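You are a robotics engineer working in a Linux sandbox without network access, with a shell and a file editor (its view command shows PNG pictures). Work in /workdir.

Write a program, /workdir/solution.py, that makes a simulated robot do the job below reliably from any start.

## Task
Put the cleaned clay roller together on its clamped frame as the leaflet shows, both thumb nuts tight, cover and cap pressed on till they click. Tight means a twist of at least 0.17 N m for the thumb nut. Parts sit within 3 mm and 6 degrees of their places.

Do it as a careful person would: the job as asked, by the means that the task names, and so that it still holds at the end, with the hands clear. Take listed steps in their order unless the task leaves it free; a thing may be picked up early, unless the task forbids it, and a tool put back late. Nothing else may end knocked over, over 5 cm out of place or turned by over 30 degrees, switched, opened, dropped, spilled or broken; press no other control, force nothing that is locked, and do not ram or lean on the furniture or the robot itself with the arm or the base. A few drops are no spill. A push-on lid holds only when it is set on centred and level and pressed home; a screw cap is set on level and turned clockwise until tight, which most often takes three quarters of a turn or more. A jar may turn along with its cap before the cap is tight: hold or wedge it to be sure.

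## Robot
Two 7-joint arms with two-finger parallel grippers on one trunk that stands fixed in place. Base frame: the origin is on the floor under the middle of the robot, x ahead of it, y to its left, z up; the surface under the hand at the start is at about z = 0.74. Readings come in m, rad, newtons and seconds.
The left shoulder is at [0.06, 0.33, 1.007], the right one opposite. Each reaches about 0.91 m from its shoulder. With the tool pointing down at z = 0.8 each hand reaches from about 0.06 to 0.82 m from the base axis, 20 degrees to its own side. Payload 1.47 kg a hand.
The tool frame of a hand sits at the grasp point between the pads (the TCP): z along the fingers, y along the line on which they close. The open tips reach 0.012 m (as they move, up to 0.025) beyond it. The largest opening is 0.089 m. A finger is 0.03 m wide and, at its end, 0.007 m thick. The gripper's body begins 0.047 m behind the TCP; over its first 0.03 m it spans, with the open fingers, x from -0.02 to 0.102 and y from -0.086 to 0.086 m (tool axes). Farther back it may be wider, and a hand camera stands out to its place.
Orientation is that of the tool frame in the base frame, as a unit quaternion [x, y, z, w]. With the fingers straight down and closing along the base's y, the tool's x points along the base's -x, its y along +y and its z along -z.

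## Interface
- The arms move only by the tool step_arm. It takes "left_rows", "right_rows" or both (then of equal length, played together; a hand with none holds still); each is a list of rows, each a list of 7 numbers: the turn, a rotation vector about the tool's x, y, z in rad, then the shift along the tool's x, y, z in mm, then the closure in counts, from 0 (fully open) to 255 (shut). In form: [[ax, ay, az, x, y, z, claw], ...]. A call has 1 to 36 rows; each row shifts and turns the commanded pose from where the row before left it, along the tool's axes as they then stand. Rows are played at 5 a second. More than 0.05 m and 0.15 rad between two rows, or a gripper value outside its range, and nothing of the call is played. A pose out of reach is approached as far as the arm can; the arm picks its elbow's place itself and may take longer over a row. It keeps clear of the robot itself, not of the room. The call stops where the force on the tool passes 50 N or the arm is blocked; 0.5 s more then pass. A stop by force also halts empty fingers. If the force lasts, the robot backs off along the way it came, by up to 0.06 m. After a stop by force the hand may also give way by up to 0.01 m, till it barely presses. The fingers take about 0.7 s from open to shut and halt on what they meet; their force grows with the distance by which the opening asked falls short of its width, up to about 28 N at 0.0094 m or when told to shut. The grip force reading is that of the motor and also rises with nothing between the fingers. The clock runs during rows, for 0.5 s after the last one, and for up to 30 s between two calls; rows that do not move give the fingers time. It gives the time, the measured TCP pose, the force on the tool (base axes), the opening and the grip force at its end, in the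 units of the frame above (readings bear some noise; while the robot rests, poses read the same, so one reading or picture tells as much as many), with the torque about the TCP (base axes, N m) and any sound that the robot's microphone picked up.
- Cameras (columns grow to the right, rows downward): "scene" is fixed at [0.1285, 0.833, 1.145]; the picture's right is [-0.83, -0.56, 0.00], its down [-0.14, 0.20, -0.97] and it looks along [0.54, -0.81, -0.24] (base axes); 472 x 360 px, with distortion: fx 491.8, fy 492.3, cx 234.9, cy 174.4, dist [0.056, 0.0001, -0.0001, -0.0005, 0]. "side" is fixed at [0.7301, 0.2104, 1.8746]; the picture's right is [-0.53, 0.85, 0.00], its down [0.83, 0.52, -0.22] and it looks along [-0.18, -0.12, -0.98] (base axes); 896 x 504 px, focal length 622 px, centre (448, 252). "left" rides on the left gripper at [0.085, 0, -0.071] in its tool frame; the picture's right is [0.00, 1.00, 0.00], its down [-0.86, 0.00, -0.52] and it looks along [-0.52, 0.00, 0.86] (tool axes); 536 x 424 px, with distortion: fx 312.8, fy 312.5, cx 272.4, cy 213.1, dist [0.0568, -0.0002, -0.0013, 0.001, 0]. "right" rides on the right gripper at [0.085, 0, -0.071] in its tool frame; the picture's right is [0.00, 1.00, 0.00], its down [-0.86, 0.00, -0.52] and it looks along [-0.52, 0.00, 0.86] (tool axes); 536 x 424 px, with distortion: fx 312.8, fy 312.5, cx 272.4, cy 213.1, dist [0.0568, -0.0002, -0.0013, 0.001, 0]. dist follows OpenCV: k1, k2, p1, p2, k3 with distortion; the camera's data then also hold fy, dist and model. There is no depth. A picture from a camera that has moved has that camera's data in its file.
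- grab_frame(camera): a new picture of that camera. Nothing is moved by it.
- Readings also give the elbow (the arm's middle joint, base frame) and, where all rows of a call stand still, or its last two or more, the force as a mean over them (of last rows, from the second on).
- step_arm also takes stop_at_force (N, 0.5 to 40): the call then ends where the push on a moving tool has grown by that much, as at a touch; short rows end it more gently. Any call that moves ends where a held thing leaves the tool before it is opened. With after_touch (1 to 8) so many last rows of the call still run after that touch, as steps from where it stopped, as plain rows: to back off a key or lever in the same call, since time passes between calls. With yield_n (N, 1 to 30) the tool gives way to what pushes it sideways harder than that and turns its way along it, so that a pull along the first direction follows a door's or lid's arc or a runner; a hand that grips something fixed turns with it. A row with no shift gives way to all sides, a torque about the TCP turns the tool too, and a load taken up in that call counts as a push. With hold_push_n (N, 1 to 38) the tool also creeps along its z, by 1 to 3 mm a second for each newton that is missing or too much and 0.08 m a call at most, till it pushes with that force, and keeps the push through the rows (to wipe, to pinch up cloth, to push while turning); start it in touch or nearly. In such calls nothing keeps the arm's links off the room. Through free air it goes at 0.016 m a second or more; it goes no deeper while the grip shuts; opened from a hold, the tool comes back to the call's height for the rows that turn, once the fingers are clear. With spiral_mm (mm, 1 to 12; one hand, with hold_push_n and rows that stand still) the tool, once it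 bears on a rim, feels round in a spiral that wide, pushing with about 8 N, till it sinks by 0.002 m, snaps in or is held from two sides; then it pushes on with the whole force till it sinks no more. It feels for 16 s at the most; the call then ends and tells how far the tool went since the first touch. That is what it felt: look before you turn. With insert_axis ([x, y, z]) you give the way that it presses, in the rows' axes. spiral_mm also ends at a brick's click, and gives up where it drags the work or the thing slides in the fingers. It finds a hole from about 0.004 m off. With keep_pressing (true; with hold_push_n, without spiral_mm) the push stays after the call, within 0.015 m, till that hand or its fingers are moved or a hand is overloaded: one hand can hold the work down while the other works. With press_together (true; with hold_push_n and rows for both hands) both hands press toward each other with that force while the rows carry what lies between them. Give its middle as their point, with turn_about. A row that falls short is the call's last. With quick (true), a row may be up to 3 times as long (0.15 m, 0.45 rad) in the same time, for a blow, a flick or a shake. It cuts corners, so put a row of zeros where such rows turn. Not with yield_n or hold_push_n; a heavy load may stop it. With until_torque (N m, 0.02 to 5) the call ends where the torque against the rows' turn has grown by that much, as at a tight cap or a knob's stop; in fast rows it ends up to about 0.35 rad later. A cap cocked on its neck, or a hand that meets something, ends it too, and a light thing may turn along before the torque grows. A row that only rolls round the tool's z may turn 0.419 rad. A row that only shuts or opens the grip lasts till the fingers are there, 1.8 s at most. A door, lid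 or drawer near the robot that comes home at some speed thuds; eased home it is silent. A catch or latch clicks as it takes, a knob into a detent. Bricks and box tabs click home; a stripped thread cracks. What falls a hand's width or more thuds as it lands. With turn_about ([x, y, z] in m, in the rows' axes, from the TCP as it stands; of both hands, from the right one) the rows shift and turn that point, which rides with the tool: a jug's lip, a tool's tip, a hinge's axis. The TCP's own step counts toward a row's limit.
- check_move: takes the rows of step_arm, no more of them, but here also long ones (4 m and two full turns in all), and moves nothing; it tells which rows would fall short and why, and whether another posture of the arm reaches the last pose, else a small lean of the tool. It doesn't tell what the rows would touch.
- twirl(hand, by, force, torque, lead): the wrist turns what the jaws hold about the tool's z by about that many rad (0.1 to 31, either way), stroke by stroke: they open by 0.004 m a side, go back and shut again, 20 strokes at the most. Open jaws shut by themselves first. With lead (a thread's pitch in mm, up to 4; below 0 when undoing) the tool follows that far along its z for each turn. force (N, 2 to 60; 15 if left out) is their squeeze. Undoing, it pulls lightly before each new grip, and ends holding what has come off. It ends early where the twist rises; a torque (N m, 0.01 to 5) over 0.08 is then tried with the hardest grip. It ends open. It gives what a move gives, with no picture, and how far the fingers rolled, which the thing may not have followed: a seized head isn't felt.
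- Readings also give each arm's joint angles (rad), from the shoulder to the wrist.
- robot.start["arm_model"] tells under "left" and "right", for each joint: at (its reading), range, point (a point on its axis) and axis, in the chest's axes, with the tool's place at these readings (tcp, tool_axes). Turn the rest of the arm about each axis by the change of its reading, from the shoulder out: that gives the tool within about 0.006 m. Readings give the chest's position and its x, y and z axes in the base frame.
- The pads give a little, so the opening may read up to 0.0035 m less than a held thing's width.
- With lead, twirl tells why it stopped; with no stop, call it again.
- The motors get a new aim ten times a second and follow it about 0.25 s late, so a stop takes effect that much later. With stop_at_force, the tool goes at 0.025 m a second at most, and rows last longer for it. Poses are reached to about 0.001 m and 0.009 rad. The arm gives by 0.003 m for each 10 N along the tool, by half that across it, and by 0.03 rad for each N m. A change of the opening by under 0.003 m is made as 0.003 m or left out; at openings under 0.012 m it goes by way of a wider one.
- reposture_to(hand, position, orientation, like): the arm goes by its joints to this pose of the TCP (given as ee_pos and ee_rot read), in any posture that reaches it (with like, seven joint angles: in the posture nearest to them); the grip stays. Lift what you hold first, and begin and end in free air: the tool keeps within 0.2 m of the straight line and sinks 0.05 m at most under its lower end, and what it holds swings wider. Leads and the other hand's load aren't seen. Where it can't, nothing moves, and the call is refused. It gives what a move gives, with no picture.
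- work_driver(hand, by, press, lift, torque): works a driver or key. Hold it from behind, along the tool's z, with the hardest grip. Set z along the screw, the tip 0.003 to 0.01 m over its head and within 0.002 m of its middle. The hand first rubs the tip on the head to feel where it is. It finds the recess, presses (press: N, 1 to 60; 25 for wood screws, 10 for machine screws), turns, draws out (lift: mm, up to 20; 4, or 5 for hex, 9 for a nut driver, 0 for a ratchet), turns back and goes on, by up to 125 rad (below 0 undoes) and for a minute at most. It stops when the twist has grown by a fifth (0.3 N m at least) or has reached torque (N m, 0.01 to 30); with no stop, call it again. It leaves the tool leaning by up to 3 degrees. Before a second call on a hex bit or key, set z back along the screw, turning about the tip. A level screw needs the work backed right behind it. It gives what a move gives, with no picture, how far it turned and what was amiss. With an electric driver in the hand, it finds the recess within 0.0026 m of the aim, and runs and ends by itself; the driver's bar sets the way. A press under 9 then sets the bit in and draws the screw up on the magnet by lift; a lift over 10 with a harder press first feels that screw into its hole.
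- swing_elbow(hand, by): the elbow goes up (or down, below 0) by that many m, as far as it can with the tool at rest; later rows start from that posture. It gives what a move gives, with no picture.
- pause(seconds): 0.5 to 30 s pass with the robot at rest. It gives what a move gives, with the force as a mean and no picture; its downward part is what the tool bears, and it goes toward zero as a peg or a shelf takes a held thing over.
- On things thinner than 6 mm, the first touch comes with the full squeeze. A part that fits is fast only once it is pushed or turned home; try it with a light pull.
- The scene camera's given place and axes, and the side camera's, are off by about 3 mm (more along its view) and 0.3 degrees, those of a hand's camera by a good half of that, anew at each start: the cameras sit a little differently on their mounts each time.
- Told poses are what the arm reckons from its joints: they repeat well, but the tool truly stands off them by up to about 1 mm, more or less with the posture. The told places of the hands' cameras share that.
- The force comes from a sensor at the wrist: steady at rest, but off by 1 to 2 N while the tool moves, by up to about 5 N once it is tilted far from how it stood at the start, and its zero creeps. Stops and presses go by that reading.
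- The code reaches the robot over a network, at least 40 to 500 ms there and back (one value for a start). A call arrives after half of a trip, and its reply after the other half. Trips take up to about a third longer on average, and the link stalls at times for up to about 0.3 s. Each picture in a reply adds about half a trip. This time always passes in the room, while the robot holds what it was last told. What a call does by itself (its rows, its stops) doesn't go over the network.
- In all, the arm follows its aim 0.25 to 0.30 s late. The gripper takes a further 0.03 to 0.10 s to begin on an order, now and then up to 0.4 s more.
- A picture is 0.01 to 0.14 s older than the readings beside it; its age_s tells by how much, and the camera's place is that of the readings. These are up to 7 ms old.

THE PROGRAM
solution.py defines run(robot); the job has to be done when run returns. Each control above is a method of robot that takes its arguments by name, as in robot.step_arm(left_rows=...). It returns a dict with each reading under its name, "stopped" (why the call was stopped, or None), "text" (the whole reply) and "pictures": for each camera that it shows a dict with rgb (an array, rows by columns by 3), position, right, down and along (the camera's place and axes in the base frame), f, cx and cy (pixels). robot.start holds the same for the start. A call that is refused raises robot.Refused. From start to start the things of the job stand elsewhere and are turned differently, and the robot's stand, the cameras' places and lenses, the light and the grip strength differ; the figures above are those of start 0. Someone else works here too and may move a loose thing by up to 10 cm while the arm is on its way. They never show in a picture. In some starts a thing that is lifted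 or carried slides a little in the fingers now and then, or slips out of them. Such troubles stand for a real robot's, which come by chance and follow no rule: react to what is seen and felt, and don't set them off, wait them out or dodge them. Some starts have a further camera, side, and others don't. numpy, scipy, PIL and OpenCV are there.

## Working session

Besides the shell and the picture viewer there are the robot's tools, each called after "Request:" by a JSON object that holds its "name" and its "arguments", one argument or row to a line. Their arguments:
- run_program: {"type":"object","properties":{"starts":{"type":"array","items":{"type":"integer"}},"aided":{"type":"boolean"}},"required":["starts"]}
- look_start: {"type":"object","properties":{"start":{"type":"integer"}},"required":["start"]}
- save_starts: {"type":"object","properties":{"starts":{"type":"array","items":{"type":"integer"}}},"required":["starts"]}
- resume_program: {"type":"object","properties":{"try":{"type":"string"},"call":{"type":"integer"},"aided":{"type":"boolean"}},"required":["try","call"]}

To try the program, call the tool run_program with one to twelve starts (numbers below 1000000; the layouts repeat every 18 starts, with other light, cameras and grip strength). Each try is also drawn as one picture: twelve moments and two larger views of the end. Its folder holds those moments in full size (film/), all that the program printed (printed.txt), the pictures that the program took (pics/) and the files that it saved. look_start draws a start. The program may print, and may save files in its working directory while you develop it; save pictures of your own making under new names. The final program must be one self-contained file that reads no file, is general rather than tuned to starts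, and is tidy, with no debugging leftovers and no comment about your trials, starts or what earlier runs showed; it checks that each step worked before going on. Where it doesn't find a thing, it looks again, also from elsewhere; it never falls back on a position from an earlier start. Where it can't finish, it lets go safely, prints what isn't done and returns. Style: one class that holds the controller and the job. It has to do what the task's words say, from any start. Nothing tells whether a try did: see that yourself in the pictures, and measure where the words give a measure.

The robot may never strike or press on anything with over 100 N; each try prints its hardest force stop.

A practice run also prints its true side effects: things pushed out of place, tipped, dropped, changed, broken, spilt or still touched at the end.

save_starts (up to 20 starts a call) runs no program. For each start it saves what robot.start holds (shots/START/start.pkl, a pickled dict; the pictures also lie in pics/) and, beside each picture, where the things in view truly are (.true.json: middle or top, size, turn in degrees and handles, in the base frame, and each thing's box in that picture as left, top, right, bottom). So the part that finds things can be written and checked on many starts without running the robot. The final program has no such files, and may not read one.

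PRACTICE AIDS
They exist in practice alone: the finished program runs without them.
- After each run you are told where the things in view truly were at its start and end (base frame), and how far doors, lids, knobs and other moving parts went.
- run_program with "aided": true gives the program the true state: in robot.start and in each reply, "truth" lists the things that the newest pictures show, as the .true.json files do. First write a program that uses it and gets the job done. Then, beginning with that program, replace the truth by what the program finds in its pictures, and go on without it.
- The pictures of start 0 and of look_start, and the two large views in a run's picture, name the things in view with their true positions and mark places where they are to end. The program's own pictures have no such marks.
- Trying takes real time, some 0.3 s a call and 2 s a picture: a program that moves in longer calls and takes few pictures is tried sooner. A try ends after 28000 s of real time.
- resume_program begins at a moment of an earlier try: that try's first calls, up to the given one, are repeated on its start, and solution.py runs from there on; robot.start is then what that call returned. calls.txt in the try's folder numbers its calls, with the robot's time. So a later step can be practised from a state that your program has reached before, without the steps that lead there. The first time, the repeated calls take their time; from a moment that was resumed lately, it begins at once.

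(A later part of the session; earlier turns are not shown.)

```bash
cd /workdir && cat src/p_handle* src/q_job* dev_base.py dev_log.py build.py ed.py sm.sh lg.sh
```

```text
    # ------------------------------------------------------------ handling

    def recheck(self, part, shot):
        """Settles a part's pose from close by; a part that has moved or gone calls for a new plan."""
        model, others, expected = part.model, self.others(part), part.pose
        upended = expected @ shift(*model.centre) @ turn(X, 180) @ shift(*-model.centre)
        found = [examine(model, pose, [shot], others, 5)
                 for pose in ([expected, upended] if INVERTED in model.stances else [expected])]
        if max(score for score, _ in found) < SURE:
            found += [(0.85 * score, pose) for score, pose in locate(model, [shot], others, model.stances)]
        found = distinct(model, found, 5)
        views = [*part.views[-3:], shot]

        def merit(pose):
            """Decides between like poses: slanting views tell most, and a grip that missed counts against one."""
            slants = [1.1 - unit(view.pose[:3, 3] - pose[:3, 3])[2] ** 2 for view in views]
            misses = sum(distance(pose, miss) < 7 and pose[:3, 2] @ miss[:3, 2] > 0.85 for miss in part.misses)
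            return np.dot(slants, [examine(model, pose, [view], others, 3)[0] for view in views]) * 0.6 ** misses

        rivals = [pair for pair in found if pair[0] >= 0.7 * found[0][0]]
        score, pose = max(rivals, key=lambda pair: merit(pair[1])) if len(rivals) > 1 else found[0]
        if score < DOUBTFUL - 0.05 * self.doubts(part, pose):
            part.state = 'lost'
            part.decoys.append(apply(expected, model.centre))
            raise Setback(f'the {model.name} is not where it was seen')
        moved = np.linalg.norm(apply(pose, model.centre) - apply(expected, model.centre))
        part.pose, part.views = pose, views if moved < 25 else [shot]
        if moved > 8 or angle_between(pose, expected) > 14:
            raise Setback(f'the {model.name} lies otherwise than planned')

    def pick(self, part, leg):
        hand, model = leg.hand, part.model
        self.set_opening(hand, leg.width + SLACK)
        goal = part.pose @ leg.grasp
        hover = max(HOVER, apply(part.pose, model.cloud)[:, 2].max() + 40 - goal[2, 3])
        self.travel(hand, shift(z=hover) @ goal, then=[goal])
        shots = [self.snap(hand)]
        self.recheck(part, shots[-1])
        self.glide(hand, shift(z=25) @ part.pose @ leg.grasp, stride=10, stop_at_force=7)
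        shots.append(self.snap(hand))
        self.recheck(part, shots[-1])
        part.pose = examine(model, part.pose, shots, self.others(part), 0)[1]
        goal = part.pose @ leg.grasp
        self.settle(hand, shift(z=22) @ goal)
        if self.lower(hand, goal[2, 3]) > 2:
            raise self.mishap(hand, goal, f'the fingers met something by the {model.name}')
        self.settle(hand, goal, 0.6)
        offset = apply(inverse(self.tool(hand)), goal[:3, 3]) * (1, 0, 1)
        self.set_opening(hand, 0)
        if not -4 < self.opening(hand) - leg.width < 2:
            self.set_opening(hand, leg.width + SLACK)
            part.misses.append(part.pose)
            raise self.mishap(hand, goal, f'the fingers missed the {model.name}')
        part.grasp, part.width, part.state = leg.grasp @ shift(*-offset), self.opening(hand), 'held'
        self.loads[hand], part.views, part.misses = part, [], []
        self.inspect_load(hand, carried=False)
        self.rise(hand, 40)

    def holding(self, hand):
        return bool(self.loads[hand]) and self.claws[hand] > 250 and self.opening(hand) > 3

    def inspect_load(self, hand, carried=True):
        """Sees how the part sits in the fingers, and gives the picture. As long as it stands, its height
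        is known; once it has been carried, it can only have slid up or down, or have swung."""
        part = self.loads[hand]
        shifted = abs(self.opening(hand) - part.width) > 2
        if shifted:
            self.call('pause', seconds=1)
        if not self.holding(hand):
            raise Setback(f'the {part.model.name} has slipped out')
        model, shot = part.model, self.snap(hand)
        pose, pivot, across = shot.tool @ inverse(part.grasp), part.grasp[:3, 3], shot.tool[:3, 1]
        level = unit(np.cross(across, Z))
        axes = np.c_[level, across, np.cross(level, across)]
        turns = (0.3, 1.2, 0.3) + 3 * bool(model.symmetry) * np.abs(pose[:3, 2] @ axes)
        spread = (0.7, 0.5, 2, *turns) if carried else (2, 0.5, 0.3, *turns)
        starts = [polish(model, shift(z=-drop) @ pose, [shot], (1, 0, 10, 0, 14, 0), axes=axes, pivot=pivot)
                  for drop in (0, 15, 30)[:carried + 2 * shifted]]
        fits = [fit(model, start, [shot], spread, axes=axes, pivot=pivot) for start in (pose, *starts)]
        pose = max(fits, key=lambda pair: pair[1] + 0.05 * (pair is fits[0]))[0]
        part.grasp, part.width = inverse(pose) @ shot.tool, self.opening(hand)
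        return shot

    def carry(self, hand, pose, height):
        """Takes the load to that height over a pose, making up for any slide, and gives a picture from there."""
        part = self.loads[hand]
        for attempt in range(3):
            if abs(self.opening(hand) - part.width) > 2:
                self.inspect_load(hand)
            try:
                self.travel(hand, shift(z=height) @ pose @ part.grasp, then=[pose @ part.grasp])
            except Setback:
                if attempt == 2:
                    raise
            shot = self.inspect_load(hand)
            if distance(self.tool(hand), shift(z=height) @ pose @ part.grasp) < 15:
                return shot
        raise Setback(f'the {part.model.name} keeps sliding')

    def release(self, hand):
        part = self.loads[hand]
        part.pose, part.state, self.loads[hand] = self.tool(hand) @ inverse(part.grasp), 'loose', None
        self.set_opening(hand, part.width + SLACK + 1)
        self.rise(hand, 35)

    def set_down(self, hand, pose):
        part = self.loads[hand]
        self.carry(hand, pose, 45)
        goal = pose @ part.grasp
        self.settle(hand, shift(z=22) @ goal)
        if self.lower(hand, goal[2, 3] - 3, force=4) > 9:
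            self.push(hand, 10, [self.tool(hand)] * 3, spiral_mm=6)
            self.lower(hand, goal[2, 3] - 3, force=4)
        self.release(hand)
        part.pose = pose

    def free_hands(self):
        """Puts back what the hands hold, or notes that it has been lost."""
        for hand, part in self.loads.items():
            if self.holding(hand):
                with contextlib.suppress(Setback, self.robot.Refused):
                    self.set_down(hand, part.pose)
            if self.loads[hand]:
                if self.holding(hand):
                    self.lower(hand, TABLE)
                self.release(hand)
                part.state = 'lost'

    # ------------------------------------------------------------ fitting

    def slide_in(self, hand, step, goal):
        """Lowers the part onto its seat, feeling for the way where it catches. Tells whether it got there."""
        floor = goal[2, 3] + UNSCREWED * (step.fixing == 'thread')
        self.settle(hand, shift(z=step.entry + 4) @ goal)
        for attempt in range(5):
            if attempt % 2:
                self.push(hand, 12, [self.tool(hand)] * 3, spiral_mm=3 + attempt // 2)
            elif attempt and step.model.symmetry and step.model is not PLATE:
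                tool, axis = self.tool(hand), (self.tool(hand) @ inverse(self.loads[hand].grasp))[:3, 3]
                swing = 12 * attempt if step.model is not COVER else 4
                self.push(hand, 6, [nudged(tool, np.r_[0, 0, 0, 0, 0, swing * np.sin(phase)], axis)
                                    for phase in np.linspace(0, 2 * np.pi, 36)])
            if not self.holding(hand):
                break
            if self.lower(hand, floor - 4) < 6.3:
                return True
        return False

    def screw_tight(self, hand, goal):
        """Turns the nut down until it is tight; one that binds on its way is taken off again."""
        self.push(hand, 6)
        for _ in range(4):
            reply = self.call('twirl', hand=hand, by=31, force=20, torque=0.24, lead=1.25)
            if 'torque asked for' in reply['text']:
                return True
        return False

    def click_home(self, hand, clicks):
        """Presses ever harder, and tells whether the click was heard."""
        for force in (16, 24, 32):
            if self.clicks == clicks:
                self.push(hand, force)
        self.rise(hand, 4)
        return self.clicks > clicks

    def is_seated(self, hand, part, step, seat):
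        """Looks whether the part sits where it belongs."""
        model, shot = part.model, self.snap(hand)
        others = neighbours(model, seat, self.others(part))
        spread = (1, 1, 1.5, 1, 1, 3 if model.symmetry else 0)
        fits = [fit(model, shift(z=z) @ seat, [shot], spread, others=others) for z in (0, 4, 8, step.entry)]
        part.pose, support = max(fits, key=lambda pair: pair[1] + 0.04 * (pair is fits[0]))
        return distance(part.pose, seat) < 3 and credit(model, part.pose, [shot], support, others) > 0.2

    def install(self, part, step, leg):
        """Takes the held part to its seat, makes it fast, lets go and checks it."""
        hand, place, clicks = leg.hand, inverse(self.frame.pose) @ leg.target, self.clicks
        for _ in range(3):
            shot = self.carry(hand, self.frames[hand] @ place, step.entry + 22)
            seat = fit(FRAME, self.frames[hand], [shot], (1.5, 1.5, 0.3, 0.1, 0.1, 0.3),
                       others=[*self.others(self.frame), (part.model, shot.tool @ inverse(part.grasp))])[0] @ place
            goal = seat @ part.grasp
            if self.slide_in(hand, step, goal):
                break
        else:
            raise self.mishap(hand, goal, f'the {part.model.name} does not go in')
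        fast = True
        if step.fixing == 'push':
            self.push(hand, 10)
        elif step.fixing == 'click':
            fast = self.click_home(hand, clicks)
        elif step.fixing == 'thread':
            fast = self.screw_tight(hand, goal)
        self.release(hand)
        if not self.is_seated(hand, part, step, seat) or not fast:
            raise Setback(f'the {part.model.name} is not home')
        part.pose, part.state = self.frame.pose @ place, 'fitted'

    # ------------------------------------------------------------ the job

    def spare(self, step):
        """The parts for this step that aren't fitted yet."""
        return [thing for thing in self.things if thing.model is step.model and thing.state != 'fitted']

    def advance(self, part, step, direct=True):
        """Takes a part one leg further on its way."""
        try:
            if part.state == 'lost':
                self.search(part)
            leg = self.plan(part, step, direct)
            self.pick(part, leg)
            if leg.final:
                self.install(part, step, leg)
            else:
                self.set_down(leg.hand, leg.target)
                part.pose = leg.rest
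        except (Setback, self.robot.Refused) as trouble:
            print(f'{step.model.name}: {trouble}')
            self.free_hands()

    def fetch_early(self):
        """Brings forward the parts that the growing roller would wall in."""
        for step in LEAFLET:
            for part in self.spare(step):
                for _ in range(5):
                    if part.pose is None or not self.gets_walled_in(part, step):
                        break
                    self.advance(part, step, direct=False)

    def accomplish(self, step):
        seat, self.mishaps = self.frame.pose @ step.seat, []
        for _ in range(16):
            part = min(self.spare(step), key=lambda thing: np.inf if thing.pose is None else distance(thing.pose, seat))
            self.advance(part, step)
            if part.state == 'fitted':
                return
        raise Setback(f'the {step.model.name} could not be fitted')

    def work(self):
        done = 0
        try:
            self.survey()
            self.fetch_early()
            for step in LEAFLET:
                self.accomplish(step)
                done += 1
            print('The clay roller is put together.')
        except (Setback, self.robot.Refused) as trouble:
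            print(f'Stopped: {trouble}. Not fitted:', ', '.join(step.model.name for step in LEAFLET[done:]))
        for hand in HANDS:
            with contextlib.suppress(Setback, self.robot.Refused):
                self.withdraw(hand)


def run(robot):
    RollerAssembly(robot).work()
import pickle,time,traceback
np.set_printoptions(precision=2,suppress=True,linewidth=200)
LOG=open('log.txt','w')
def log(*a): print(*a,file=LOG); LOG.flush()
class Spy:
    def __init__(s,robot): s._r=robot; s.out=[]; s.n=0; s.tag=''; s.st=dict(robot.start); s.truth=robot.start.get('truth')
    def __getattr__(s,name):
        f=getattr(s._r,name)
        if name in('start','Refused'): return f
        def g(**k):
            s.n+=1
            try: o=f(**k)
            except s._r.Refused as e: log(f'#{s.n}',name,'REFUSED',e); raise
            if o.get('truth'): s.truth=o['truth']
            if name=='grab_frame':
                c=k['camera']; p=dict(o['pictures'][c]); p.update(hand=c,tag=s.tag,st={a:v for a,v in s.st.items() if a not in('pictures','text','truth','arm_model')},truth=o.get('truth')); s.out.append(p); log(f'#{s.n} snap',len(s.out)-1,c,s.tag)
            elif name=='check_move':
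                if 'short' in o['text']: log(f'#{s.n} check',o['text'])
            else:
                s.st.update(o); hs=[k['hand']] if 'hand' in k else [h for h in HANDS if h+'_rows' in k]
                args={a:(len(b) if a.endswith('rows') else np.round(b,2).tolist() if isinstance(b,(list,float)) else b) for a,b in k.items() if a not in('hand','position','orientation','like')}
                extra=[l for l in o['text'].split('\n') if not l.startswith(('left_','right_','chest','clock','left joints','right joints'))]
                for h in hs: log(f'#{s.n}',name if name!='step_arm' else '',' '.join(f'{a}={b}' for a,b in args.items()),f"t={o['clock']}",np.array(o[h+'_ee_pos'])*1000,'F',o[h+'_ft_force'],'T',o[h+'_wrist_torque'],'w',round(o[h+'_opening']*1000,1),*(['q',np.degrees(o[h+'_joint angles']).round().astype(int).tolist()] if args.get(h+'_rows',99)>12 and len(args)==1 or name!='step_arm' else []),*(['|',*extra] if extra else []))
            return o
        return g
    def save(s): pickle.dump(s.out,open('shots.pkl','wb'))
NAMES={'roller bush':BUSH,'long roller':LONG_ROLLER,'short roller':SHORT_ROLLER,'spacer tube':TUBE,'roller side plate':PLATE,'thumb nut':NUT,'roller gear':GEAR,'gear cover':COVER,'roller hand crank':CRANK,'shaft cap':CAP,'roller parts board':BOARD}
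def true_pose(t):
    m=NAMES[t['name']]; T=shift(*np.array(t['centre'])*1000)@turn(Z,t['yaw'])
    if m is BOARD or not t['tilt']: T[2,3]=t['foot_top_z'][0]*1000; return T@shift(-m.centre[0],0,0)
    return T@shift(*-m.centre)
def in_frame(job,pose):
    T=inverse(job.frame.pose)@pose; return f'{T[:3,3]} yaw {heading(T):.1f} lean {lean(T):.1f}'
def tell_truth(job,model):
    for t in job.robot.truth or []:
        if NAMES.get(t['name']) is model: log('   TRUE',t['name'],in_frame(job,true_pose(t)),'tilt',t['tilt'])
def _wrap_fn(name,show):
    f=globals()[name]
    def g(*a,**k):
        r=f(*a,**k)
        if _DEPTH[0] and _DEPTH[0][-1] in _SHOW.get(name,()): log('     ',name,show(a,k,r))
        return r
    globals()[name]=g
_DEPTH=[[]]; _SHOW={'examine':('recheck',),'fit':('inspect_load','is_seated','install')}
def _rel(a,k,r):
    ax=k.get('axes',np.eye(3)); pv=k.get('pivot'); pv=a[0].centre if pv is None else pv
    d=(apply(r[0],pv)-apply(a[1],pv))@ax; w=np.degrees(Rotation.from_matrix(r[0][:3,:3]@a[1][:3,:3].T).as_rotvec())@ax
    return f'{a[0].name} {r[1]:.2f} d{d} w{w}'
_wrap_fn('examine',lambda a,k,r:f'{r[0]:.2f} {apply(r[1],a[0].centre)} yaw {heading(r[1]):.0f} lean {lean(r[1]):.0f}')
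_wrap_fn('fit',_rel)
def _truth_of(job,model,pose):
    c=[t for t in job.robot.truth or [] if NAMES.get(t['name']) is model]
    if not c: return 'no truth'
    t=min(c,key=lambda t:np.linalg.norm(np.array(t['centre'])*1000-apply(pose,model.centre)))
    e=apply(pose,model.centre)-np.array(t['centre'])*1000
    return f"ERR {e} yaw {wrapped(heading(pose)-t['yaw'],model.symmetry or 360) if model.symmetry else 0:.1f} lean {lean(pose):.1f} true tilt {t['tilt']} foot {t['foot_top_z'][0]*1000-740:.0f}"
class Dev(RollerAssembly): pass
def _wrap(name,before=None,after=None):
    f=getattr(RollerAssembly,name)
    def g(self,*a,**k):
        _DEPTH[0].append(name); t0=time.time()
        if before: before(self,*a,**k)
        try: r=f(self,*a,**k)
        except Setback as e: log('  !!',name,e); raise
        finally: _DEPTH[0].pop()
        if after: after(self,r,time.time()-t0,*a,**k)
        return r
    setattr(Dev,name,g)
def _tag(s,part,step,direct=True): s.robot.tag=step.model.name; log('=====',LEAFLET.index(step),step.model.name,part.state,'t',s.readings['clock'])
_wrap('advance',_tag)
_wrap('plan',after=lambda s,r,dt,part,*a,**k:log('  plan',r.hand,f'{r.cost:.1f}','final' if r.final else f'stop {r.target[:3,3]} lean {lean(r.target):.0f}','w',r.width,'tilt',[round(180-lean(q@r.grasp)) for q in (part.pose,r.target)],'yaw',[round(heading(q@r.grasp)) for q in (part.pose,r.target)],f'{dt:.0f}s'))
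_wrap('recheck',after=lambda s,r,dt,part,shot:log('  recheck',_truth_of(s,part.model,part.pose)))
def _load(s,r,dt,hand,**k): p=s.loads[hand]; log('  inhand',_truth_of(s,p.model,r.tool@inverse(p.grasp)))
_wrap('inspect_load',after=_load)
_wrap('install'); _wrap('search',after=lambda s,r,dt,t:log('  found',t.model.name,t.pose[:3,3],_truth_of(s,t.model,t.pose)))
_wrap('lower',after=lambda s,r,dt,*a,**k:log(f'  lower left {r:.1f}'))
_wrap('is_seated',after=lambda s,r,dt,hand,part,step,seat:log('  seated',r,(inverse(seat)@part.pose)[:3,3],in_frame(s,part.pose),_truth_of(s,part.model,part.pose)))
_wrap('survey',after=lambda s,r,dt:log('survey',f'{dt:.0f}s',[(t.model.name,t.state if t.pose is None else t.pose[:3,3].round().tolist()) for t in s.things],len(s.clutter)))
def run(robot):
    job=Dev(Spy(robot))
    try: job.work()
    except Exception: log(traceback.format_exc()); print(traceback.format_exc()[-400:])
    job.robot.save()
import glob,sys
s=''.join(open(f).read() for f in sorted(glob.glob('/workdir/src/*.py')))
for f in sys.argv[1:]: s+='\n\n'+open(f).read()
open('/workdir/solution.py','w').write(s); compile(s,'solution.py','exec'); print(len(s.splitlines()),'lines')
def sub(p,a,b,n=1):
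    s=open(p).read(); assert s.count(a)>=1,(p,a); open(p,'w').write(s.replace(a,b) if n==0 else s.replace(a,b,n))
def between(p,a,b,new):
    s=open(p).read(); i=s.index(a); j=s.index(b,i+1) if b else len(s); open(p,'w').write(s[:i]+new+s[j:])
c='src/c_parts.py'; d='src/d_hand.py'; e='src/e_see.py'; f='src/f_find.py'; m='src/m_move.py'; h='src/p_handle.py'; n='src/n_look.py'; o='src/o_plan.py'; q='src/q_job.py'
#!/bin/bash
# one line per run: setbacks and insertion trouble
for r in runs/$1_*; do python3 - $r <<'P'
import sys,re
L=open(sys.argv[1]+'/log.txt').read().split('\n'); out=[]; cur=''
for l in L:
    if l.startswith('====='): cur=l.split()[1]
    elif '!!' in l and ' install ' not in l or '!! install' in l and not (out and out[-1].endswith(l.split('install ')[1][-18:])): out.append(cur+':'+l.split(None,2)[2][-18:])
    elif 'spiral_mm' in l: out.append(cur+':spiral')
    elif 'hold_push_n=6' in l and '_rows=36' in l: out.append(cur+':wiggle')
    elif 'thud' in l: out.append(cur+':THUD')
    elif 'seated False' in l: out.append(cur+':unseated')
    elif 'Traceback' in l: out.append('CRASH')
    if 'passed' in l or 'blocked' in l: out.append(cur+':FORCE')
print(sys.argv[1][5:],f'last={cur}',*out)
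P
done
#!/bin/bash
# compact log view: lg.sh run [from-pattern] [lines]
sed -n "/${2:-.}/,\$p" runs/$1/log.txt | grep -v -E " snap |^#[0-9]+  (left|right)_rows=[0-9]+ t=[^|]*$" | sed -E 's/insert_axis=\[[^]]*\] //; s/stopped in row [0-9]+ \((left|right) hand\): //; s/the force on the tool changed by as much as was asked/TOUCH/; s/; the commanded pose[^|]*//; s/(left|right)_rows=/r/; s/stop_at_force/saf/; s/ T \[[^]]*\]//; s/  +/ /g' | cut -c1-260 | head -${3:-60}
```

```bash
cd /workdir && ls runs | tail -30; ./sm.sh 016 | cut -c1-400; cat dev.py; cat t_re.py t_hand.py t_sp.py
```

```text
010_start22
010_start23
010_start26
010_start28
010_start29
011_start30
011_start31
011_start32
011_start33
011_start34
011_start35
011_start42
012_start7
013_start10
013_start17
013_start4
013_start7
014_start0
014_start17
014_start7
015_start0
015_start7
016_start0
016_start1
016_start10
016_start17
016_start2
016_start3
016_start4
016_start5
016_start0 last=1 0:rwise than planned 1:sh is out of reach 1:sh is out of reach 1:sh is out of reach 1:sh is out of reach 1:sh is out of reach 1:sh is out of reach 1:sh is out of reach 1:sh is out of reach 1:sh is out of reach 1:sh is out of reach 1:sh is out of reach 1:sh is out of reach 1:sh is out of reach 1:sh is out of reach 1:sh is out of reach 1:sh is out of reach
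016_start1 last=3 0:spiral 0:unseated 0:e bush is not home 0:unseated 0:e bush is not home 0:rwise than planned 0:rwise than planned 0:rwise than planned 0:spiral 1:rwise than planned 1:rwise than planned 1:spiral 1:unseated 1:e bush is not home 3:spiral 3:wiggle 3:spiral 3:unseated 3:roller is not home 3: where it was seen 3:er is out of reach 3:er is out of reach 3:er is out of reach 3:er is out
016_start10 last=10 0:spiral 6:spiral 7:spiral 8:spiral 9:spiral 10:spiral 10:wiggle 10:unseated 10:e gear is not home 10: where it was seen 10:rwise than planned 10: where it was seen 10:rwise than planned 10:rwise than planned 10:ar is out of reach 10:ar is out of reach 10:ar is out of reach 10:ar is out of reach 10:ar is out of reach 10:ar is out of reach 10:ar is out of reach 10:ar is out of r
016_start17 last=13 0:spiral 1:spiral 6:no way leads there 6:spiral 8: where it was seen 8:spiral 9:spiral 10:rwise than planned 12:THUD 12:unseated 12: crank is not home 12:rwise than planned 12:spiral 12:THUD 12:unseated 12: crank is not home 12:rwise than planned 12:rwise than planned 12:rwise than planned 12:spiral
016_start2 last=1 1:sh has slipped out 1:sh is out of reach 1:sh is out of reach 1:sh is out of reach 1:sh is out of reach 1:sh is out of reach 1:sh is out of reach 1:sh is out of reach 1:sh is out of reach 1:sh is out of reach 1:sh is out of reach 1:sh is out of reach 1:sh is out of reach 1:sh is out of reach 1:sh is out of reach 1:sh is out of reach
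016_start3 last=3 3:unseated 3:roller is not home 3:rwise than planned 3:er is out of reach 3:er is out of reach 3:er is out of reach 3:er is out of reach 3:er is out of reach 3:er is out of reach 3:er is out of reach 3:er is out of reach 3:er is out of reach 3:er is out of reach 3:er is out of reach 3:er is out of reach 3:er is out of reach 3:er is out of reach
016_start4 last=13 6:spiral
016_start5 last=12 0:spiral 6:spiral 8:rwise than planned 8:rwise than planned 9:spiral 10:spiral 12:spiral 12:THUD 12:THUD 12:unseated 12: crank is not home 12: where it was seen 12:rwise than planned 12:rwise than planned 12:nk is out of reach 12:nk is out of reach 12:nk is out of reach 12:nk is out of reach 12:nk is out of reach 12:nk is out of reach 12:nk is out of reach 12:nk is out of reach 
import glob,pickle,os
_here=os.path.dirname(os.path.abspath(__file__))
exec(''.join(open(f).read() for f in sorted(glob.glob(_here+'/src/*.py'))))
from PIL import Image, ImageDraw
from geo import tile
def told_cam(p):
    T=shift(*np.array(p['position'])*1000); T[:3,:3]=Rotation.from_matrix(np.array([p['right'],p['down'],p['along']]).T).as_matrix(); return T
def told_tool(st,h):
    T=shift(*np.array(st[h+'_ee_pos'])*1000); T[:3,:3]=Rotation.from_quat(st[h+'_ee_rot']).as_matrix(); return T
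def loadshots(run,mounts=None):
    out=[]; P=pickle.load(open(f'{_here}/runs/{run}/shots.pkl','rb')); bias={}
    if mounts is None and os.path.exists(f'{_here}/runs/{run}/mounts.pkl'): mounts=pickle.load(open(f'{_here}/runs/{run}/mounts.pkl','rb'))
    for h in ('left','right'):
        d=[told_cam(p)[:3,3]-(told_tool(p['st'],h)@CAMERA_MOUNT)[:3,3] for p in P if p['hand']==h]
        if d: bias[h]=np.median(d,0)
    for p in P:
        h=p['hand']; tool=shift(*-bias[h])@told_cam(p)@inverse(CAMERA_MOUNT)
        s=make_shot(p,tool,p['st'][h+'_opening']*1000); s.pose=tool@(mounts[h] if mounts else CAMERA_MOUNT); s.hand=h; s.tag=p['tag']; s.raw=p['rgb']; s.st=p['st']; s.truth=p.get('truth'); out.append(s)
    return out
def overlay(shot,items,size=440,pad=1.15,gamma=0.75,label='',full=False,dots=True):
    pts=[]
    for model,pose in items:
        p,d,o=in_sight(facing_edges,model,pose,shot,[(m,q) for m,q in items if q is not pose]); pts.append((project(shot,apply(pose,p)),o))
    allp=np.concatenate([p for p,_ in pts]) if pts else np.zeros((0,2))
    if full or len(allp)==0: c=np.array([268,212]); half=268
    else: c=(allp.min(0)+allp.max(0))/2; half=max((allp.max(0)-allp.min(0)).max()/2*pad+4,20)
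    k=size/(2*half); A=np.array([[k,0,size/2-k*c[0]],[0,k,size/2-k*c[1]]])
    raw=shot.raw if hasattr(shot,'raw') else shot.rgb
    im=cv2.warpAffine((255*(raw/255.)**gamma).astype(np.uint8),A,(size,size),flags=cv2.INTER_CUBIC)
    if dots:
      for p,o in pts:
        for q,oo in zip(p@A[:,:2].T+A[:,2],o): cv2.circle(im,(int(q[0]*16),int(q[1]*16)),12,(0,255,0) if oo else (0,160,255),-1,cv2.LINE_AA,4)
    cv2.putText(im,label,(3,12),0,0.42,(255,255,0),1,cv2.LINE_AA)
    return im
NAMES={'roller bush':BUSH,'long roller':LONG_ROLLER,'short roller':SHORT_ROLLER,'spacer tube':TUBE,'roller side plate':PLATE,'thumb nut':NUT,'roller gear':GEAR,'gear cover':COVER,'roller hand crank':CRANK,'shaft cap':CAP,'roller parts board':BOARD}
def load(run):
    f=f'{_here}/runs/{run}/mounts.pkl'; S=loadshots(run)
    if not os.path.exists(f):
        pickle.dump({h:calibrate([s for s in S[:10] if s.hand==h]) for h in HANDS},open(f,'wb')); S=loadshots(run)
    for h in HANDS:
        mid=map_points(TABLE)[57:200:2,200:400:2].reshape(-1,3)
        sh=np.concatenate([shades_of(sample(s.rgb,project(s,mid[in_view(s,mid)]))) for s in S[:10] if s.hand==h]); g=commonest_shade(sh,np.median(sh,0))
        for s in S:
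            if s.hand==h: s.grey=commonest_shade(shades_of(sample(s.rgb,pixel_grid(s,6))),g)
    return S
def tpose(t):
    m=NAMES[t['name']]
    return shift(*np.array(t['centre'])*1000)@turn(Z,t['yaw'])@turn(X,180 if t['tilt']>170 else 0)@shift(*-m.centre)
def truths(s,m): return [t for t in s.truth or [] if NAMES.get(t['name']) is m]
# offline replay of recheck on logged shots
from dev import *
import sys,re,time
run=sys.argv[1]; S=load(run)
job=RollerAssembly(Record(start=pickle.load(open('/workdir/shots/0/start.pkl','rb'))))
job.search=lambda t:None; job.take_stock(S[:10])
L=open(f'runs/{run}/log.txt').read().split('\n')
part=None
for i,l in enumerate(L):
    mm=re.match(r'#\d+ snap (\d+) ',l)
    if not mm or int(mm[1])<10: continue
    s=S[int(mm[1])]; nxt=L[i+1]
    model=[st.model for st in LEAFLET if st.model.name==s.tag]
    if not model: continue
    model=model[0]
    if 'found' in nxt:
        p=np.array(re.search(r'\[(.*?)\]',nxt)[1].split(),float)
        if part is None or part.model is not model: part=min([t for t in job.things if t.model is model],key=lambda t:np.linalg.norm(t.pose[:3,3]-p))
        ok=job.recognise(part,[s]); r=f'search {ok}'
    elif 'examine' in nxt:
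        p=np.array(re.search(r'\[(.*?)\]',nxt)[1].split(),float)
        part=min([t for t in job.things if t.model is model],key=lambda t:np.linalg.norm(t.pose[:3,3]-p))
        try: job.recheck(part,s); r='ok'
        except Setback as e: r=str(e)[-14:]
    else:
        if part: part.views=[]
        continue
    T=truths(s,model)
    if not T: continue
    t=min(T,key=lambda t:np.linalg.norm(np.array(t['centre'])*1000-apply(part.pose,model.centre)))
    print(mm[1],r,(apply(part.pose,model.centre)-np.array(t['centre'])*1000).round(1),f"{lean(part.pose):.0f}/{t['tilt']} {examine(model,part.pose,[s],job.others(part),0)[0]:.2f}",end=' | ')
print()
# in-hand errors in tool axes, per carry: first look / last look
import sys,re,glob
import numpy as np
for run in sys.argv[1:]:
    L=open(f'runs/{run}/log.txt').read().split('\n'); out=[]; cur=[]
    for l in L:
        if l.startswith('====='):
            if len(cur)>1: out.append(' '.join(cur))
            cur=[l.split()[1]+l.split()[2][:2]]
        m=re.search(r'inhand ERR \[(.*?)\] yaw (\S+) lean (\S+) true tilt (\S+)',l)
        if m: e=np.array(m[1].split(),float); cur.append(f'{e[0]:.1f},{e[1]:.1f},{e[2]:.1f}'+(f'(l{float(m[3]):.0f}/{m[4]})' if abs(float(m[3])-float(m[4]))>2.5 else ''))
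        if 'spiral_mm' in l: cur.append('SP')
    out.append(' '.join(cur)); print(run,' | '.join(out))
import sys,re
import numpy as np
for run in sys.argv[1:]:
    L=open(f'runs/{run}/log.txt').read().split('\n'); pos=None; cur=''
    for i,l in enumerate(L):
        if l.startswith('====='): cur=l.split()[1]+l.split()[2][:4]
        if l.startswith('  plan'): pl=re.search(r'tilt \[(\d+), (\d+)\] yaw \[(\S+), (\S+)\]',l); hand=l.split()[1][0]
        m=re.search(r't=\S+ \[(.*?)\] F (\[.*?\])',l)
        if 'spiral_mm' in l:
            p=np.array(m[1].split(),float); d=p-pos; a=np.radians(float(pl[4])); R=np.array([[np.cos(a),np.sin(a)],[np.sin(a),-np.cos(a)]])
            fits=[x.strip() for x in L[i-14:i] if 'fit frame' in x]
            left=[x.split()[-1] for x in L[i-3:i+6] if 'lower left' in x]
            print(run[4:],cur,hand,'tilt',pl[2],'tool xy',(R@d[:2]).round(1),'dz',round(d[2],1),'F0',F,'left',left,re.sub(r'.*\| ','',l)[:75] if '|' in l else '',re.search(r'd\[.*?\]',fits[-1])[0] if fits else '')
        if m: pos=np.array(m[1].split(),float); F=m[2]
```

```bash
cd /workdir && ./lg.sh 016_start4 "===== 0" 150
```

```text
===== 0 bush loose t 82.2
 plan left 2.1 final w 19 tilt [0, 0] yaw [0, 60] 8s
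#46 reposture_to t=123.3 [ 429.5 -620.1 1059.7] F [0.2, -0.5, 0.0] w 88.8 q [-34, -2, -4, 104, 0, 78, 0]
 examine 0.47 [515.78 -1.89 748.58] yaw 0 lean 0
 examine 0.18 [513.65 0.58 748.6 ] yaw 0 lean 180
 recheck ERR [0.78 0.11 0.58] yaw 0.0 lean 0.2 true tilt 0 foot 0
#50 r8 saf=7 t=133.1 [510.6 -2.2 801.3] F [-0.1, 0.4, -0.1] w 27.6
 examine 0.50 [515.73 -1.93 748.61] yaw 0 lean 0
 examine 0.19 [511.92 -1.59 748.59] yaw 0 lean 180
 recheck ERR [0.73 0.07 0.61] yaw 0.0 lean 0.3 true tilt 0 foot 0
#56 r10 saf=7.0 t=143.0 [510.8 -2.3 776.8] F [-0.2, 0.5, -0.1] w 27.6
 lower left -0.0
 fit bush 0.63 d[ 0.37 -0.07 -0.1 ] w[ 0.04 -0.65 0. ]
 inhand ERR [ 0.44 -0.22 -0.92] yaw 0.0 lean 0.8 true tilt 0 foot 0
 fit bush 0.65 d[-0.3 0.15 0.3 ] w[-0.04 -0.79 -0.01]
 fit bush 0.64 d[-0.45 0.14 1.87] w[ 0.01 1.52 -0. ]
 inhand ERR [-0.02 -0.18 0.24] yaw 0.0 lean 0.9 true tilt 1 foot 51
 fit frame 0.64 d[-0.22 0.51 -0.22] w[ 0.09 -0.05 0. ]
#66 r9 saf=7.0 t=161.4 [605.3 -11.8 798.5] F [0.0, 0.3, 0.3] w 19.6 | TOUCH
 lower left 4.9
#67 r10 hold_push_n=10 t=164.1 [605.4 -11.9 798.5] F [-4.8, 3.8, 9.7] w 19.6
 fit bush 0.75 d[0.6 0.43 1.55] w[-0.63 0.29 -0. ]
 fit bush 0.75 d[ 0.86 0.89 -1.67] w[-0.36 0.13 0. ]
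 fit bush 0.36 d[ 0.03 -0.47 -2.23] w[ 0.12 -0.38 0. ]
 fit bush 0.29 d[ 0.28 -0.07 -1.28] w[-0.24 0.19 0. ]
 seated True [ 0.57 -0.31 1.55] [50.41 13.04 21.92] yaw 150.0 lean 0.6 ERR [0.17 1.36 0.28] yaw 0.0 lean 0.6 true tilt 0 foot 21
===== 1 bush loose t 168.4
 plan left 4.6 final w 19 tilt [15, 15] yaw [120, -180] 7s
 examine 0.50 [688.96 166.35 748.38] yaw -0 lean 0
 examine 0.21 [690.46 163.41 748.43] yaw -0 lean 180
 recheck ERR [-0.04 0.35 0.38] yaw 0.0 lean 0.1 true tilt 0 foot 0
#75 r8 saf=7 t=184.9 [685.9 171.6 802. ] F [-0.3, 0.3, -0.1] w 29.7
 examine 0.48 [688.76 166.29 748.33] yaw -0 lean 0
 examine 0.16 [691.18 165.63 748.36] yaw -0 lean 180
 recheck ERR [-0.24 0.29 0.33] yaw 0.0 lean 0.2 true tilt 0 foot 0
#81 r10 saf=7.0 t=194.7 [685.5 171.8 776.7] F [-0.3, 0.4, -0.1] w 29.7
 lower left -0.4
 fit bush 0.66 d[ 1.65 0.05 -0.12] w[-0.17 -0.44 0. ]
 inhand ERR [ 0.77 -1.3 -1.09] yaw 0.0 lean 0.8 true tilt 1 foot 0
 fit bush 0.70 d[-0.09 0.08 0.11] w[0.06 0.08 0. ]
 fit bush 0.69 d[-0.28 0.05 -1.87] w[ 0.04 -4.44 0. ]
 inhand ERR [ 1.57 0.47 -1.06] yaw 0.0 lean 0.3 true tilt 1 foot 51
 fit frame 0.60 d[-0.43 0.49 0.29] w[ 0.01 -0.09 0.03]
#92 r9 saf=7.0 t=223.4 [575.4 -7.5 798.4] F [-0.2, 2.7, 5.7] w 19.6
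 lower left 3.2
#93 r10 hold_push_n=10 t=226.2 [575.4 -7.5 798.3] F [-1.4, 3.2, 9.6] w 19.6
 fit bush 0.72 d[-0.53 -0.06 0.23] w[-0.23 -0.24 -0. ]
 fit bush 0.28 d[ 0.47 -0. 0.22] w[ 0.03 -0.36 -0. ]
 fit bush 0.28 d[-0.82 -0.17 -0.55] w[ 0.79 0.27 -0. ]
 fit bush 0.27 d[-0.02 0.1 -1.35] w[ 0.28 0.08 -0. ]
 seated True [-0.33 0.38 0.23] [ 50.94 -13.15 21.15] yaw 150.0 lean 0.4 ERR [-0.11 -0.29 -0.41] yaw 0.0 lean 0.2 true tilt 0 foot 21
===== 2 long roller loose t 230.5
 plan left 0.3 final w 22 tilt [0, 0] yaw [125, 15] 0s
 examine 0.50 [662.67 325.7 829.1 ] yaw -74 lean 0
 recheck ERR [-0.33 0.7 -0.9 ] yaw -1.5 lean 0.3 true tilt 0 foot 6
#102 r12 saf=7 t=252.3 [662.2 326. 894.2] F [0.0, 0.3, 0.1] w 29.9
 examine 0.54 [662.98 325.65 829.09] yaw -73 lean 0
 recheck ERR [-0.02 0.65 -0.91] yaw -0.9 lean 0.2 true tilt 0 foot 6
#107 r10 saf=7.0 t=260.5 [662.3 325.4 869.5] F [-0.2, 0.2, 0.0] w 29.9
 lower left -0.0
 fit long roller 0.67 d[ 0.63 -0.06 -0.08] w[0.07 0.12 0.87]
 inhand ERR [ 0.05 0.4 -1.04] yaw 0.3 lean 0.2 true tilt 0 foot 6
 fit long roller 0.71 d[ 0.62 -0.05 -1.98] w[ 0.09 -0.27 2.49]
 fit long roller 0.72 d[ 0.42 -0.04 -0.24] w[0.08 0.23 2.61]
 inhand ERR [-0.7 -0.16 -0.93] yaw 1.2 lean 0.3 true tilt 1 foot 59
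 fit frame 0.64 d[ 0.04 0.52 -0.08] w[ 0.06 -0.1 -0.05]
#121 r10 saf=7.0 t=286.2 [584.7 -6.8 888.4] F [0.0, 0.1, -2.0] w 21.6 | TOUCH
 lower left 4.7
 fit long roller 0.66 d[-0.28 0.28 -0.43] w[-0.2 -0.01 -1.48]
 fit long roller 0.63 d[-1.26 0.07 -2.79] w[-0.5 1.35 -1.27]
 fit long roller 0.51 d[-1.18 0.1 0.69] w[-0.36 0.72 -1.8 ]
 fit long roller 0.44 d[-0.96 0.15 0.57] w[-0.32 0.56 -1.58]
 seated True [ 0.26 0.01 -0.43] [ 50.76 -12.51 21.58] yaw -91.6 lean 0.2 ERR [-0.34 -0.02 -1.99] yaw -0.4 lean 0.1 true tilt 0 foot 23
===== 3 short roller loose t 290.0
 plan left 4.6 final w 22 tilt [15, 15] yaw [3, 0] 7s
 examine 0.44 [643.07 389.32 817.71] yaw -76 lean 0
 examine 0.15 [677.91 370.11 754.31] yaw -166 lean 94
 examine 0.14 [662.86 412.9 767.67] yaw 24 lean 96
 examine 0.13 [677.84 369.26 759.9 ] yaw 21 lean 104
 examine 0.21 [662.23 421.15 751.74] yaw 22 lean 91
 recheck ERR [ 0.07 0.32 -0.29] yaw -3.6 lean 0.1 true tilt 0 foot 6
#129 r8 saf=7 t=305.1 [636.9 389.6 899.4] F [0.1, 0.2, 0.1] w 32.0
 examine 0.37 [642.34 389.28 817.68] yaw -71 lean 0
 examine 0.28 [540.34 480.12 769.62] yaw 70 lean 100
 examine 0.09 [689.16 386.18 772.19] yaw -168 lean 91
 examine 0.14 [679.79 402.17 766.7 ] yaw 12 lean 96
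 examine 0.08 [688.34 378.89 757.7 ] yaw -171 lean 81
 recheck ERR [-0.66 0.28 -0.32] yaw 0.6 lean 0.1 true tilt 0 foot 6
#134 r10 saf=7.0 t=313.8 [636.1 389.3 875.1] F [0.1, 0.2, 0.2] w 32.0
 lower left 0.4
 fit short roller 0.68 d[-0.04 0.01 -0.14] w[-0.25 0.23 -0.86]
 inhand ERR [-0.28 0.24 -0.36] yaw -1.5 lean 0.2 true tilt 0 foot 6
 fit short roller 0.74 d[ 0.64 0.06 -0.71] w[-0.1 0.31 0.25]
 fit short roller 0.61 d[ 0.31 -0.06 -1.44] w[-0.06 0.76 -0.12]
 inhand ERR [-0.44 0.45 -1.55] yaw -0.7 lean 0.5 true tilt 1 foot 209
 fit frame 0.70 d[ 0.34 0.65 -0.03] w[ 0.03 -0.04 -0.03]
#145 r36 saf=7.0 t=338.3 [602.6 -7.2 932.3] F [0.3, 0.2, -2.8] w 21.6
#146 r20 saf=7.0 t=342.6 [602.5 -6.6 892.3] F [0.4, -0.4, -1.5] w 21.6 | TOUCH
 lower left 4.0
 fit short roller 0.54 d[-0.03 0.41 0.93] w[-0.18 0.01 0.23]
 fit short roller 0.53 d[ 0.65 0.5 -0.62] w[-0.16 0.46 0.12]
 fit short roller 0.45 d[ 0.59 0.5 -1.51] w[-0.09 -0.03 0.32]
 fit short roller 0.25 d[2.24 0.51 5.49] w[ 0.08 -0.64 -0.76]
 seated True [-0.18 0.01 0.93] [50.49 12.96 23.04] yaw 15.2 lean 0.2 ERR [ 0.22 0.31 -0.1 ] yaw 0.3 lean 0.2 true tilt 0 foot 23
===== 4 spacer tube loose t 346.5
 plan left 0.4 final w 15.6 tilt [0, 0] yaw [-12, -120] 0s
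 examine 0.67 [527.28 422.8 815.14] yaw -72 lean 0
 recheck ERR [ 0.28 -0.2 0.14] yaw 0.0 lean 0.0 true tilt 0 foot 21
#154 r8 saf=7 t=357.2 [527.4 422.5 902.7] F [-0.4, 0.4, 0.3] w 25.3
 examine 0.68 [527. 422.95 814.92] yaw -72 lean 0
 recheck ERR [-0. -0.05 -0.08] yaw 0.0 lean 0.0 true tilt 0 foot 21
#157 r10 saf=7.0 t=362.2 [527.2 423.3 877.8] F [0.0, 0.3, 0.3] w 25.3
 lower left 0.5
 fit spacer tube 0.80 d[ 0.16 -0.19 -0.04] w[ 0.55 -0.39 -0.01]
 inhand ERR [ 0.01 0.01 -1.31] yaw 0.0 lean 0.3 true tilt 0 foot 21
 fit spacer tube 0.81 d[ 0.3 -0.06 -0.6 ] w[-0.01 -0.08 -0. ]
 fit spacer tube 0.80 d[-0.04 -0.04 -0.4 ] w[-0.02 0.21 0. ]
 inhand ERR [ 0.21 0.74 -1.16] yaw 0.0 lean 0.2 true tilt 0 foot 189
 fit frame 0.64 d[-0.39 0.25 0.01] w[ 0.01 0.02 -0.05]
#165 r36 saf=7.0 t=384.6 [608.2 47.5 897.4] F [-0.5, 4.6, 1.5] w 15.6
#166 r11 saf=7.0 t=387.4 [608. 47.6 886.7] F [-0.3, 1.4, 1.1] w 15.6 | TOUCH
 lower left 3.7
 fit spacer tube 0.84 d[ 1.03 1.26 -0.96] w[ 0.09 -0.3 -0. ]
 fit spacer tube 0.74 d[ 0.71 0.58 -1.03] w[-1.17 0.28 -0. ]
 fit spacer tube 0.71 d[ 0.42 -0. -3.55] w[-1.01 0.15 -0. ]
 fit spacer tube 0.04 d[0.27 0.65 1.54] w[ 0.56 -0.21 0. ]
 seated True [-1.32 -1.35 -0.96] [-5.45 14.1 28.2 ] yaw -90.1 lean 0.3 ERR [ 0.92 0.98 -1.58] yaw 0.0 lean 0.2 true tilt 0 foot 30
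===== 5 spacer tube loose t 391.2
 plan left 0.3 final w 15.6 tilt [0, 0] yaw [-27, -15] 0s
 examine 0.69 [622.69 453.15 814.98] yaw -72 lean 0
 recheck ERR [ 0.69 0.15 -0.02] yaw 0.0 lean 0.2 true tilt 0 foot 21
#174 r8 saf=7 t=402.3 [622.7 452.9 902.5] F [0.0, 0.2, 0.3] w 25.5
 examine 0.70 [622.28 453.17 815. ] yaw -72 lean 0
 recheck ERR [0.28 0.17 0. ] yaw 0.0 lean 0.2 true tilt 0 foot 21
#180 r10 saf=7.0 t=412.2 [623. 453.1 877.6] F [0.1, 0.3, 0.2] w 25.5
 lower left 0.1
 fit spacer tube 0.81 d[ 0.45 -0.14 0.02] w[0.13 0.03 0. ]
 inhand ERR [ 0.39 0.4 -0.1 ] yaw 0.0 lean 0.2 true tilt 0 foot 21
 fit spacer tube 0.75 d[ 0.2 -0.07 0.06] w[0.05 0.04 0. ]
 fit spacer tube 0.65 d[-0.64 0.04 0.43] w[ 0.02 0.21 -0.02]
 inhand ERR [ 0.19 0.55 -0.96] yaw 0.0 lean 0.3 true tilt 0 foot 188
 fit frame 0.68 d[ 0.34 0.5 -0.08] w[ 0.01 0.01 -0.01]
#190 r36 saf=7.0 t=434.6 [583.2 101.8 897.6] F [0.1, 0.5, 0.2] w 16.1
#191 r11 saf=7.0 t=437.6 [583.1 101.4 886.5] F [-2.7, 1.7, 5.8] w 16.1
 lower left 4.5
 fit spacer tube 0.86 d[-0.52 0.25 -0.23] w[-0.03 0.3 0. ]
 fit spacer tube 0.78 d[ 0.01 0.12 -1.03] w[-0.38 -1.11 0. ]
 fit spacer tube 0.76 d[ 0.45 0.01 -2.6 ] w[-0.48 -1.51 0. ]
 fit spacer tube 0.12 d[-0.54 -0.46 0.61] w[0.11 0.31 0. ]
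 seated True [-0.6 -0.58 -0.23] [-58.7 -13.25 28.86] yaw 30.0 lean 0.3 ERR [-0.02 0.27 -0.78] yaw 0.0 lean 0.5 true tilt 0 foot 30
```

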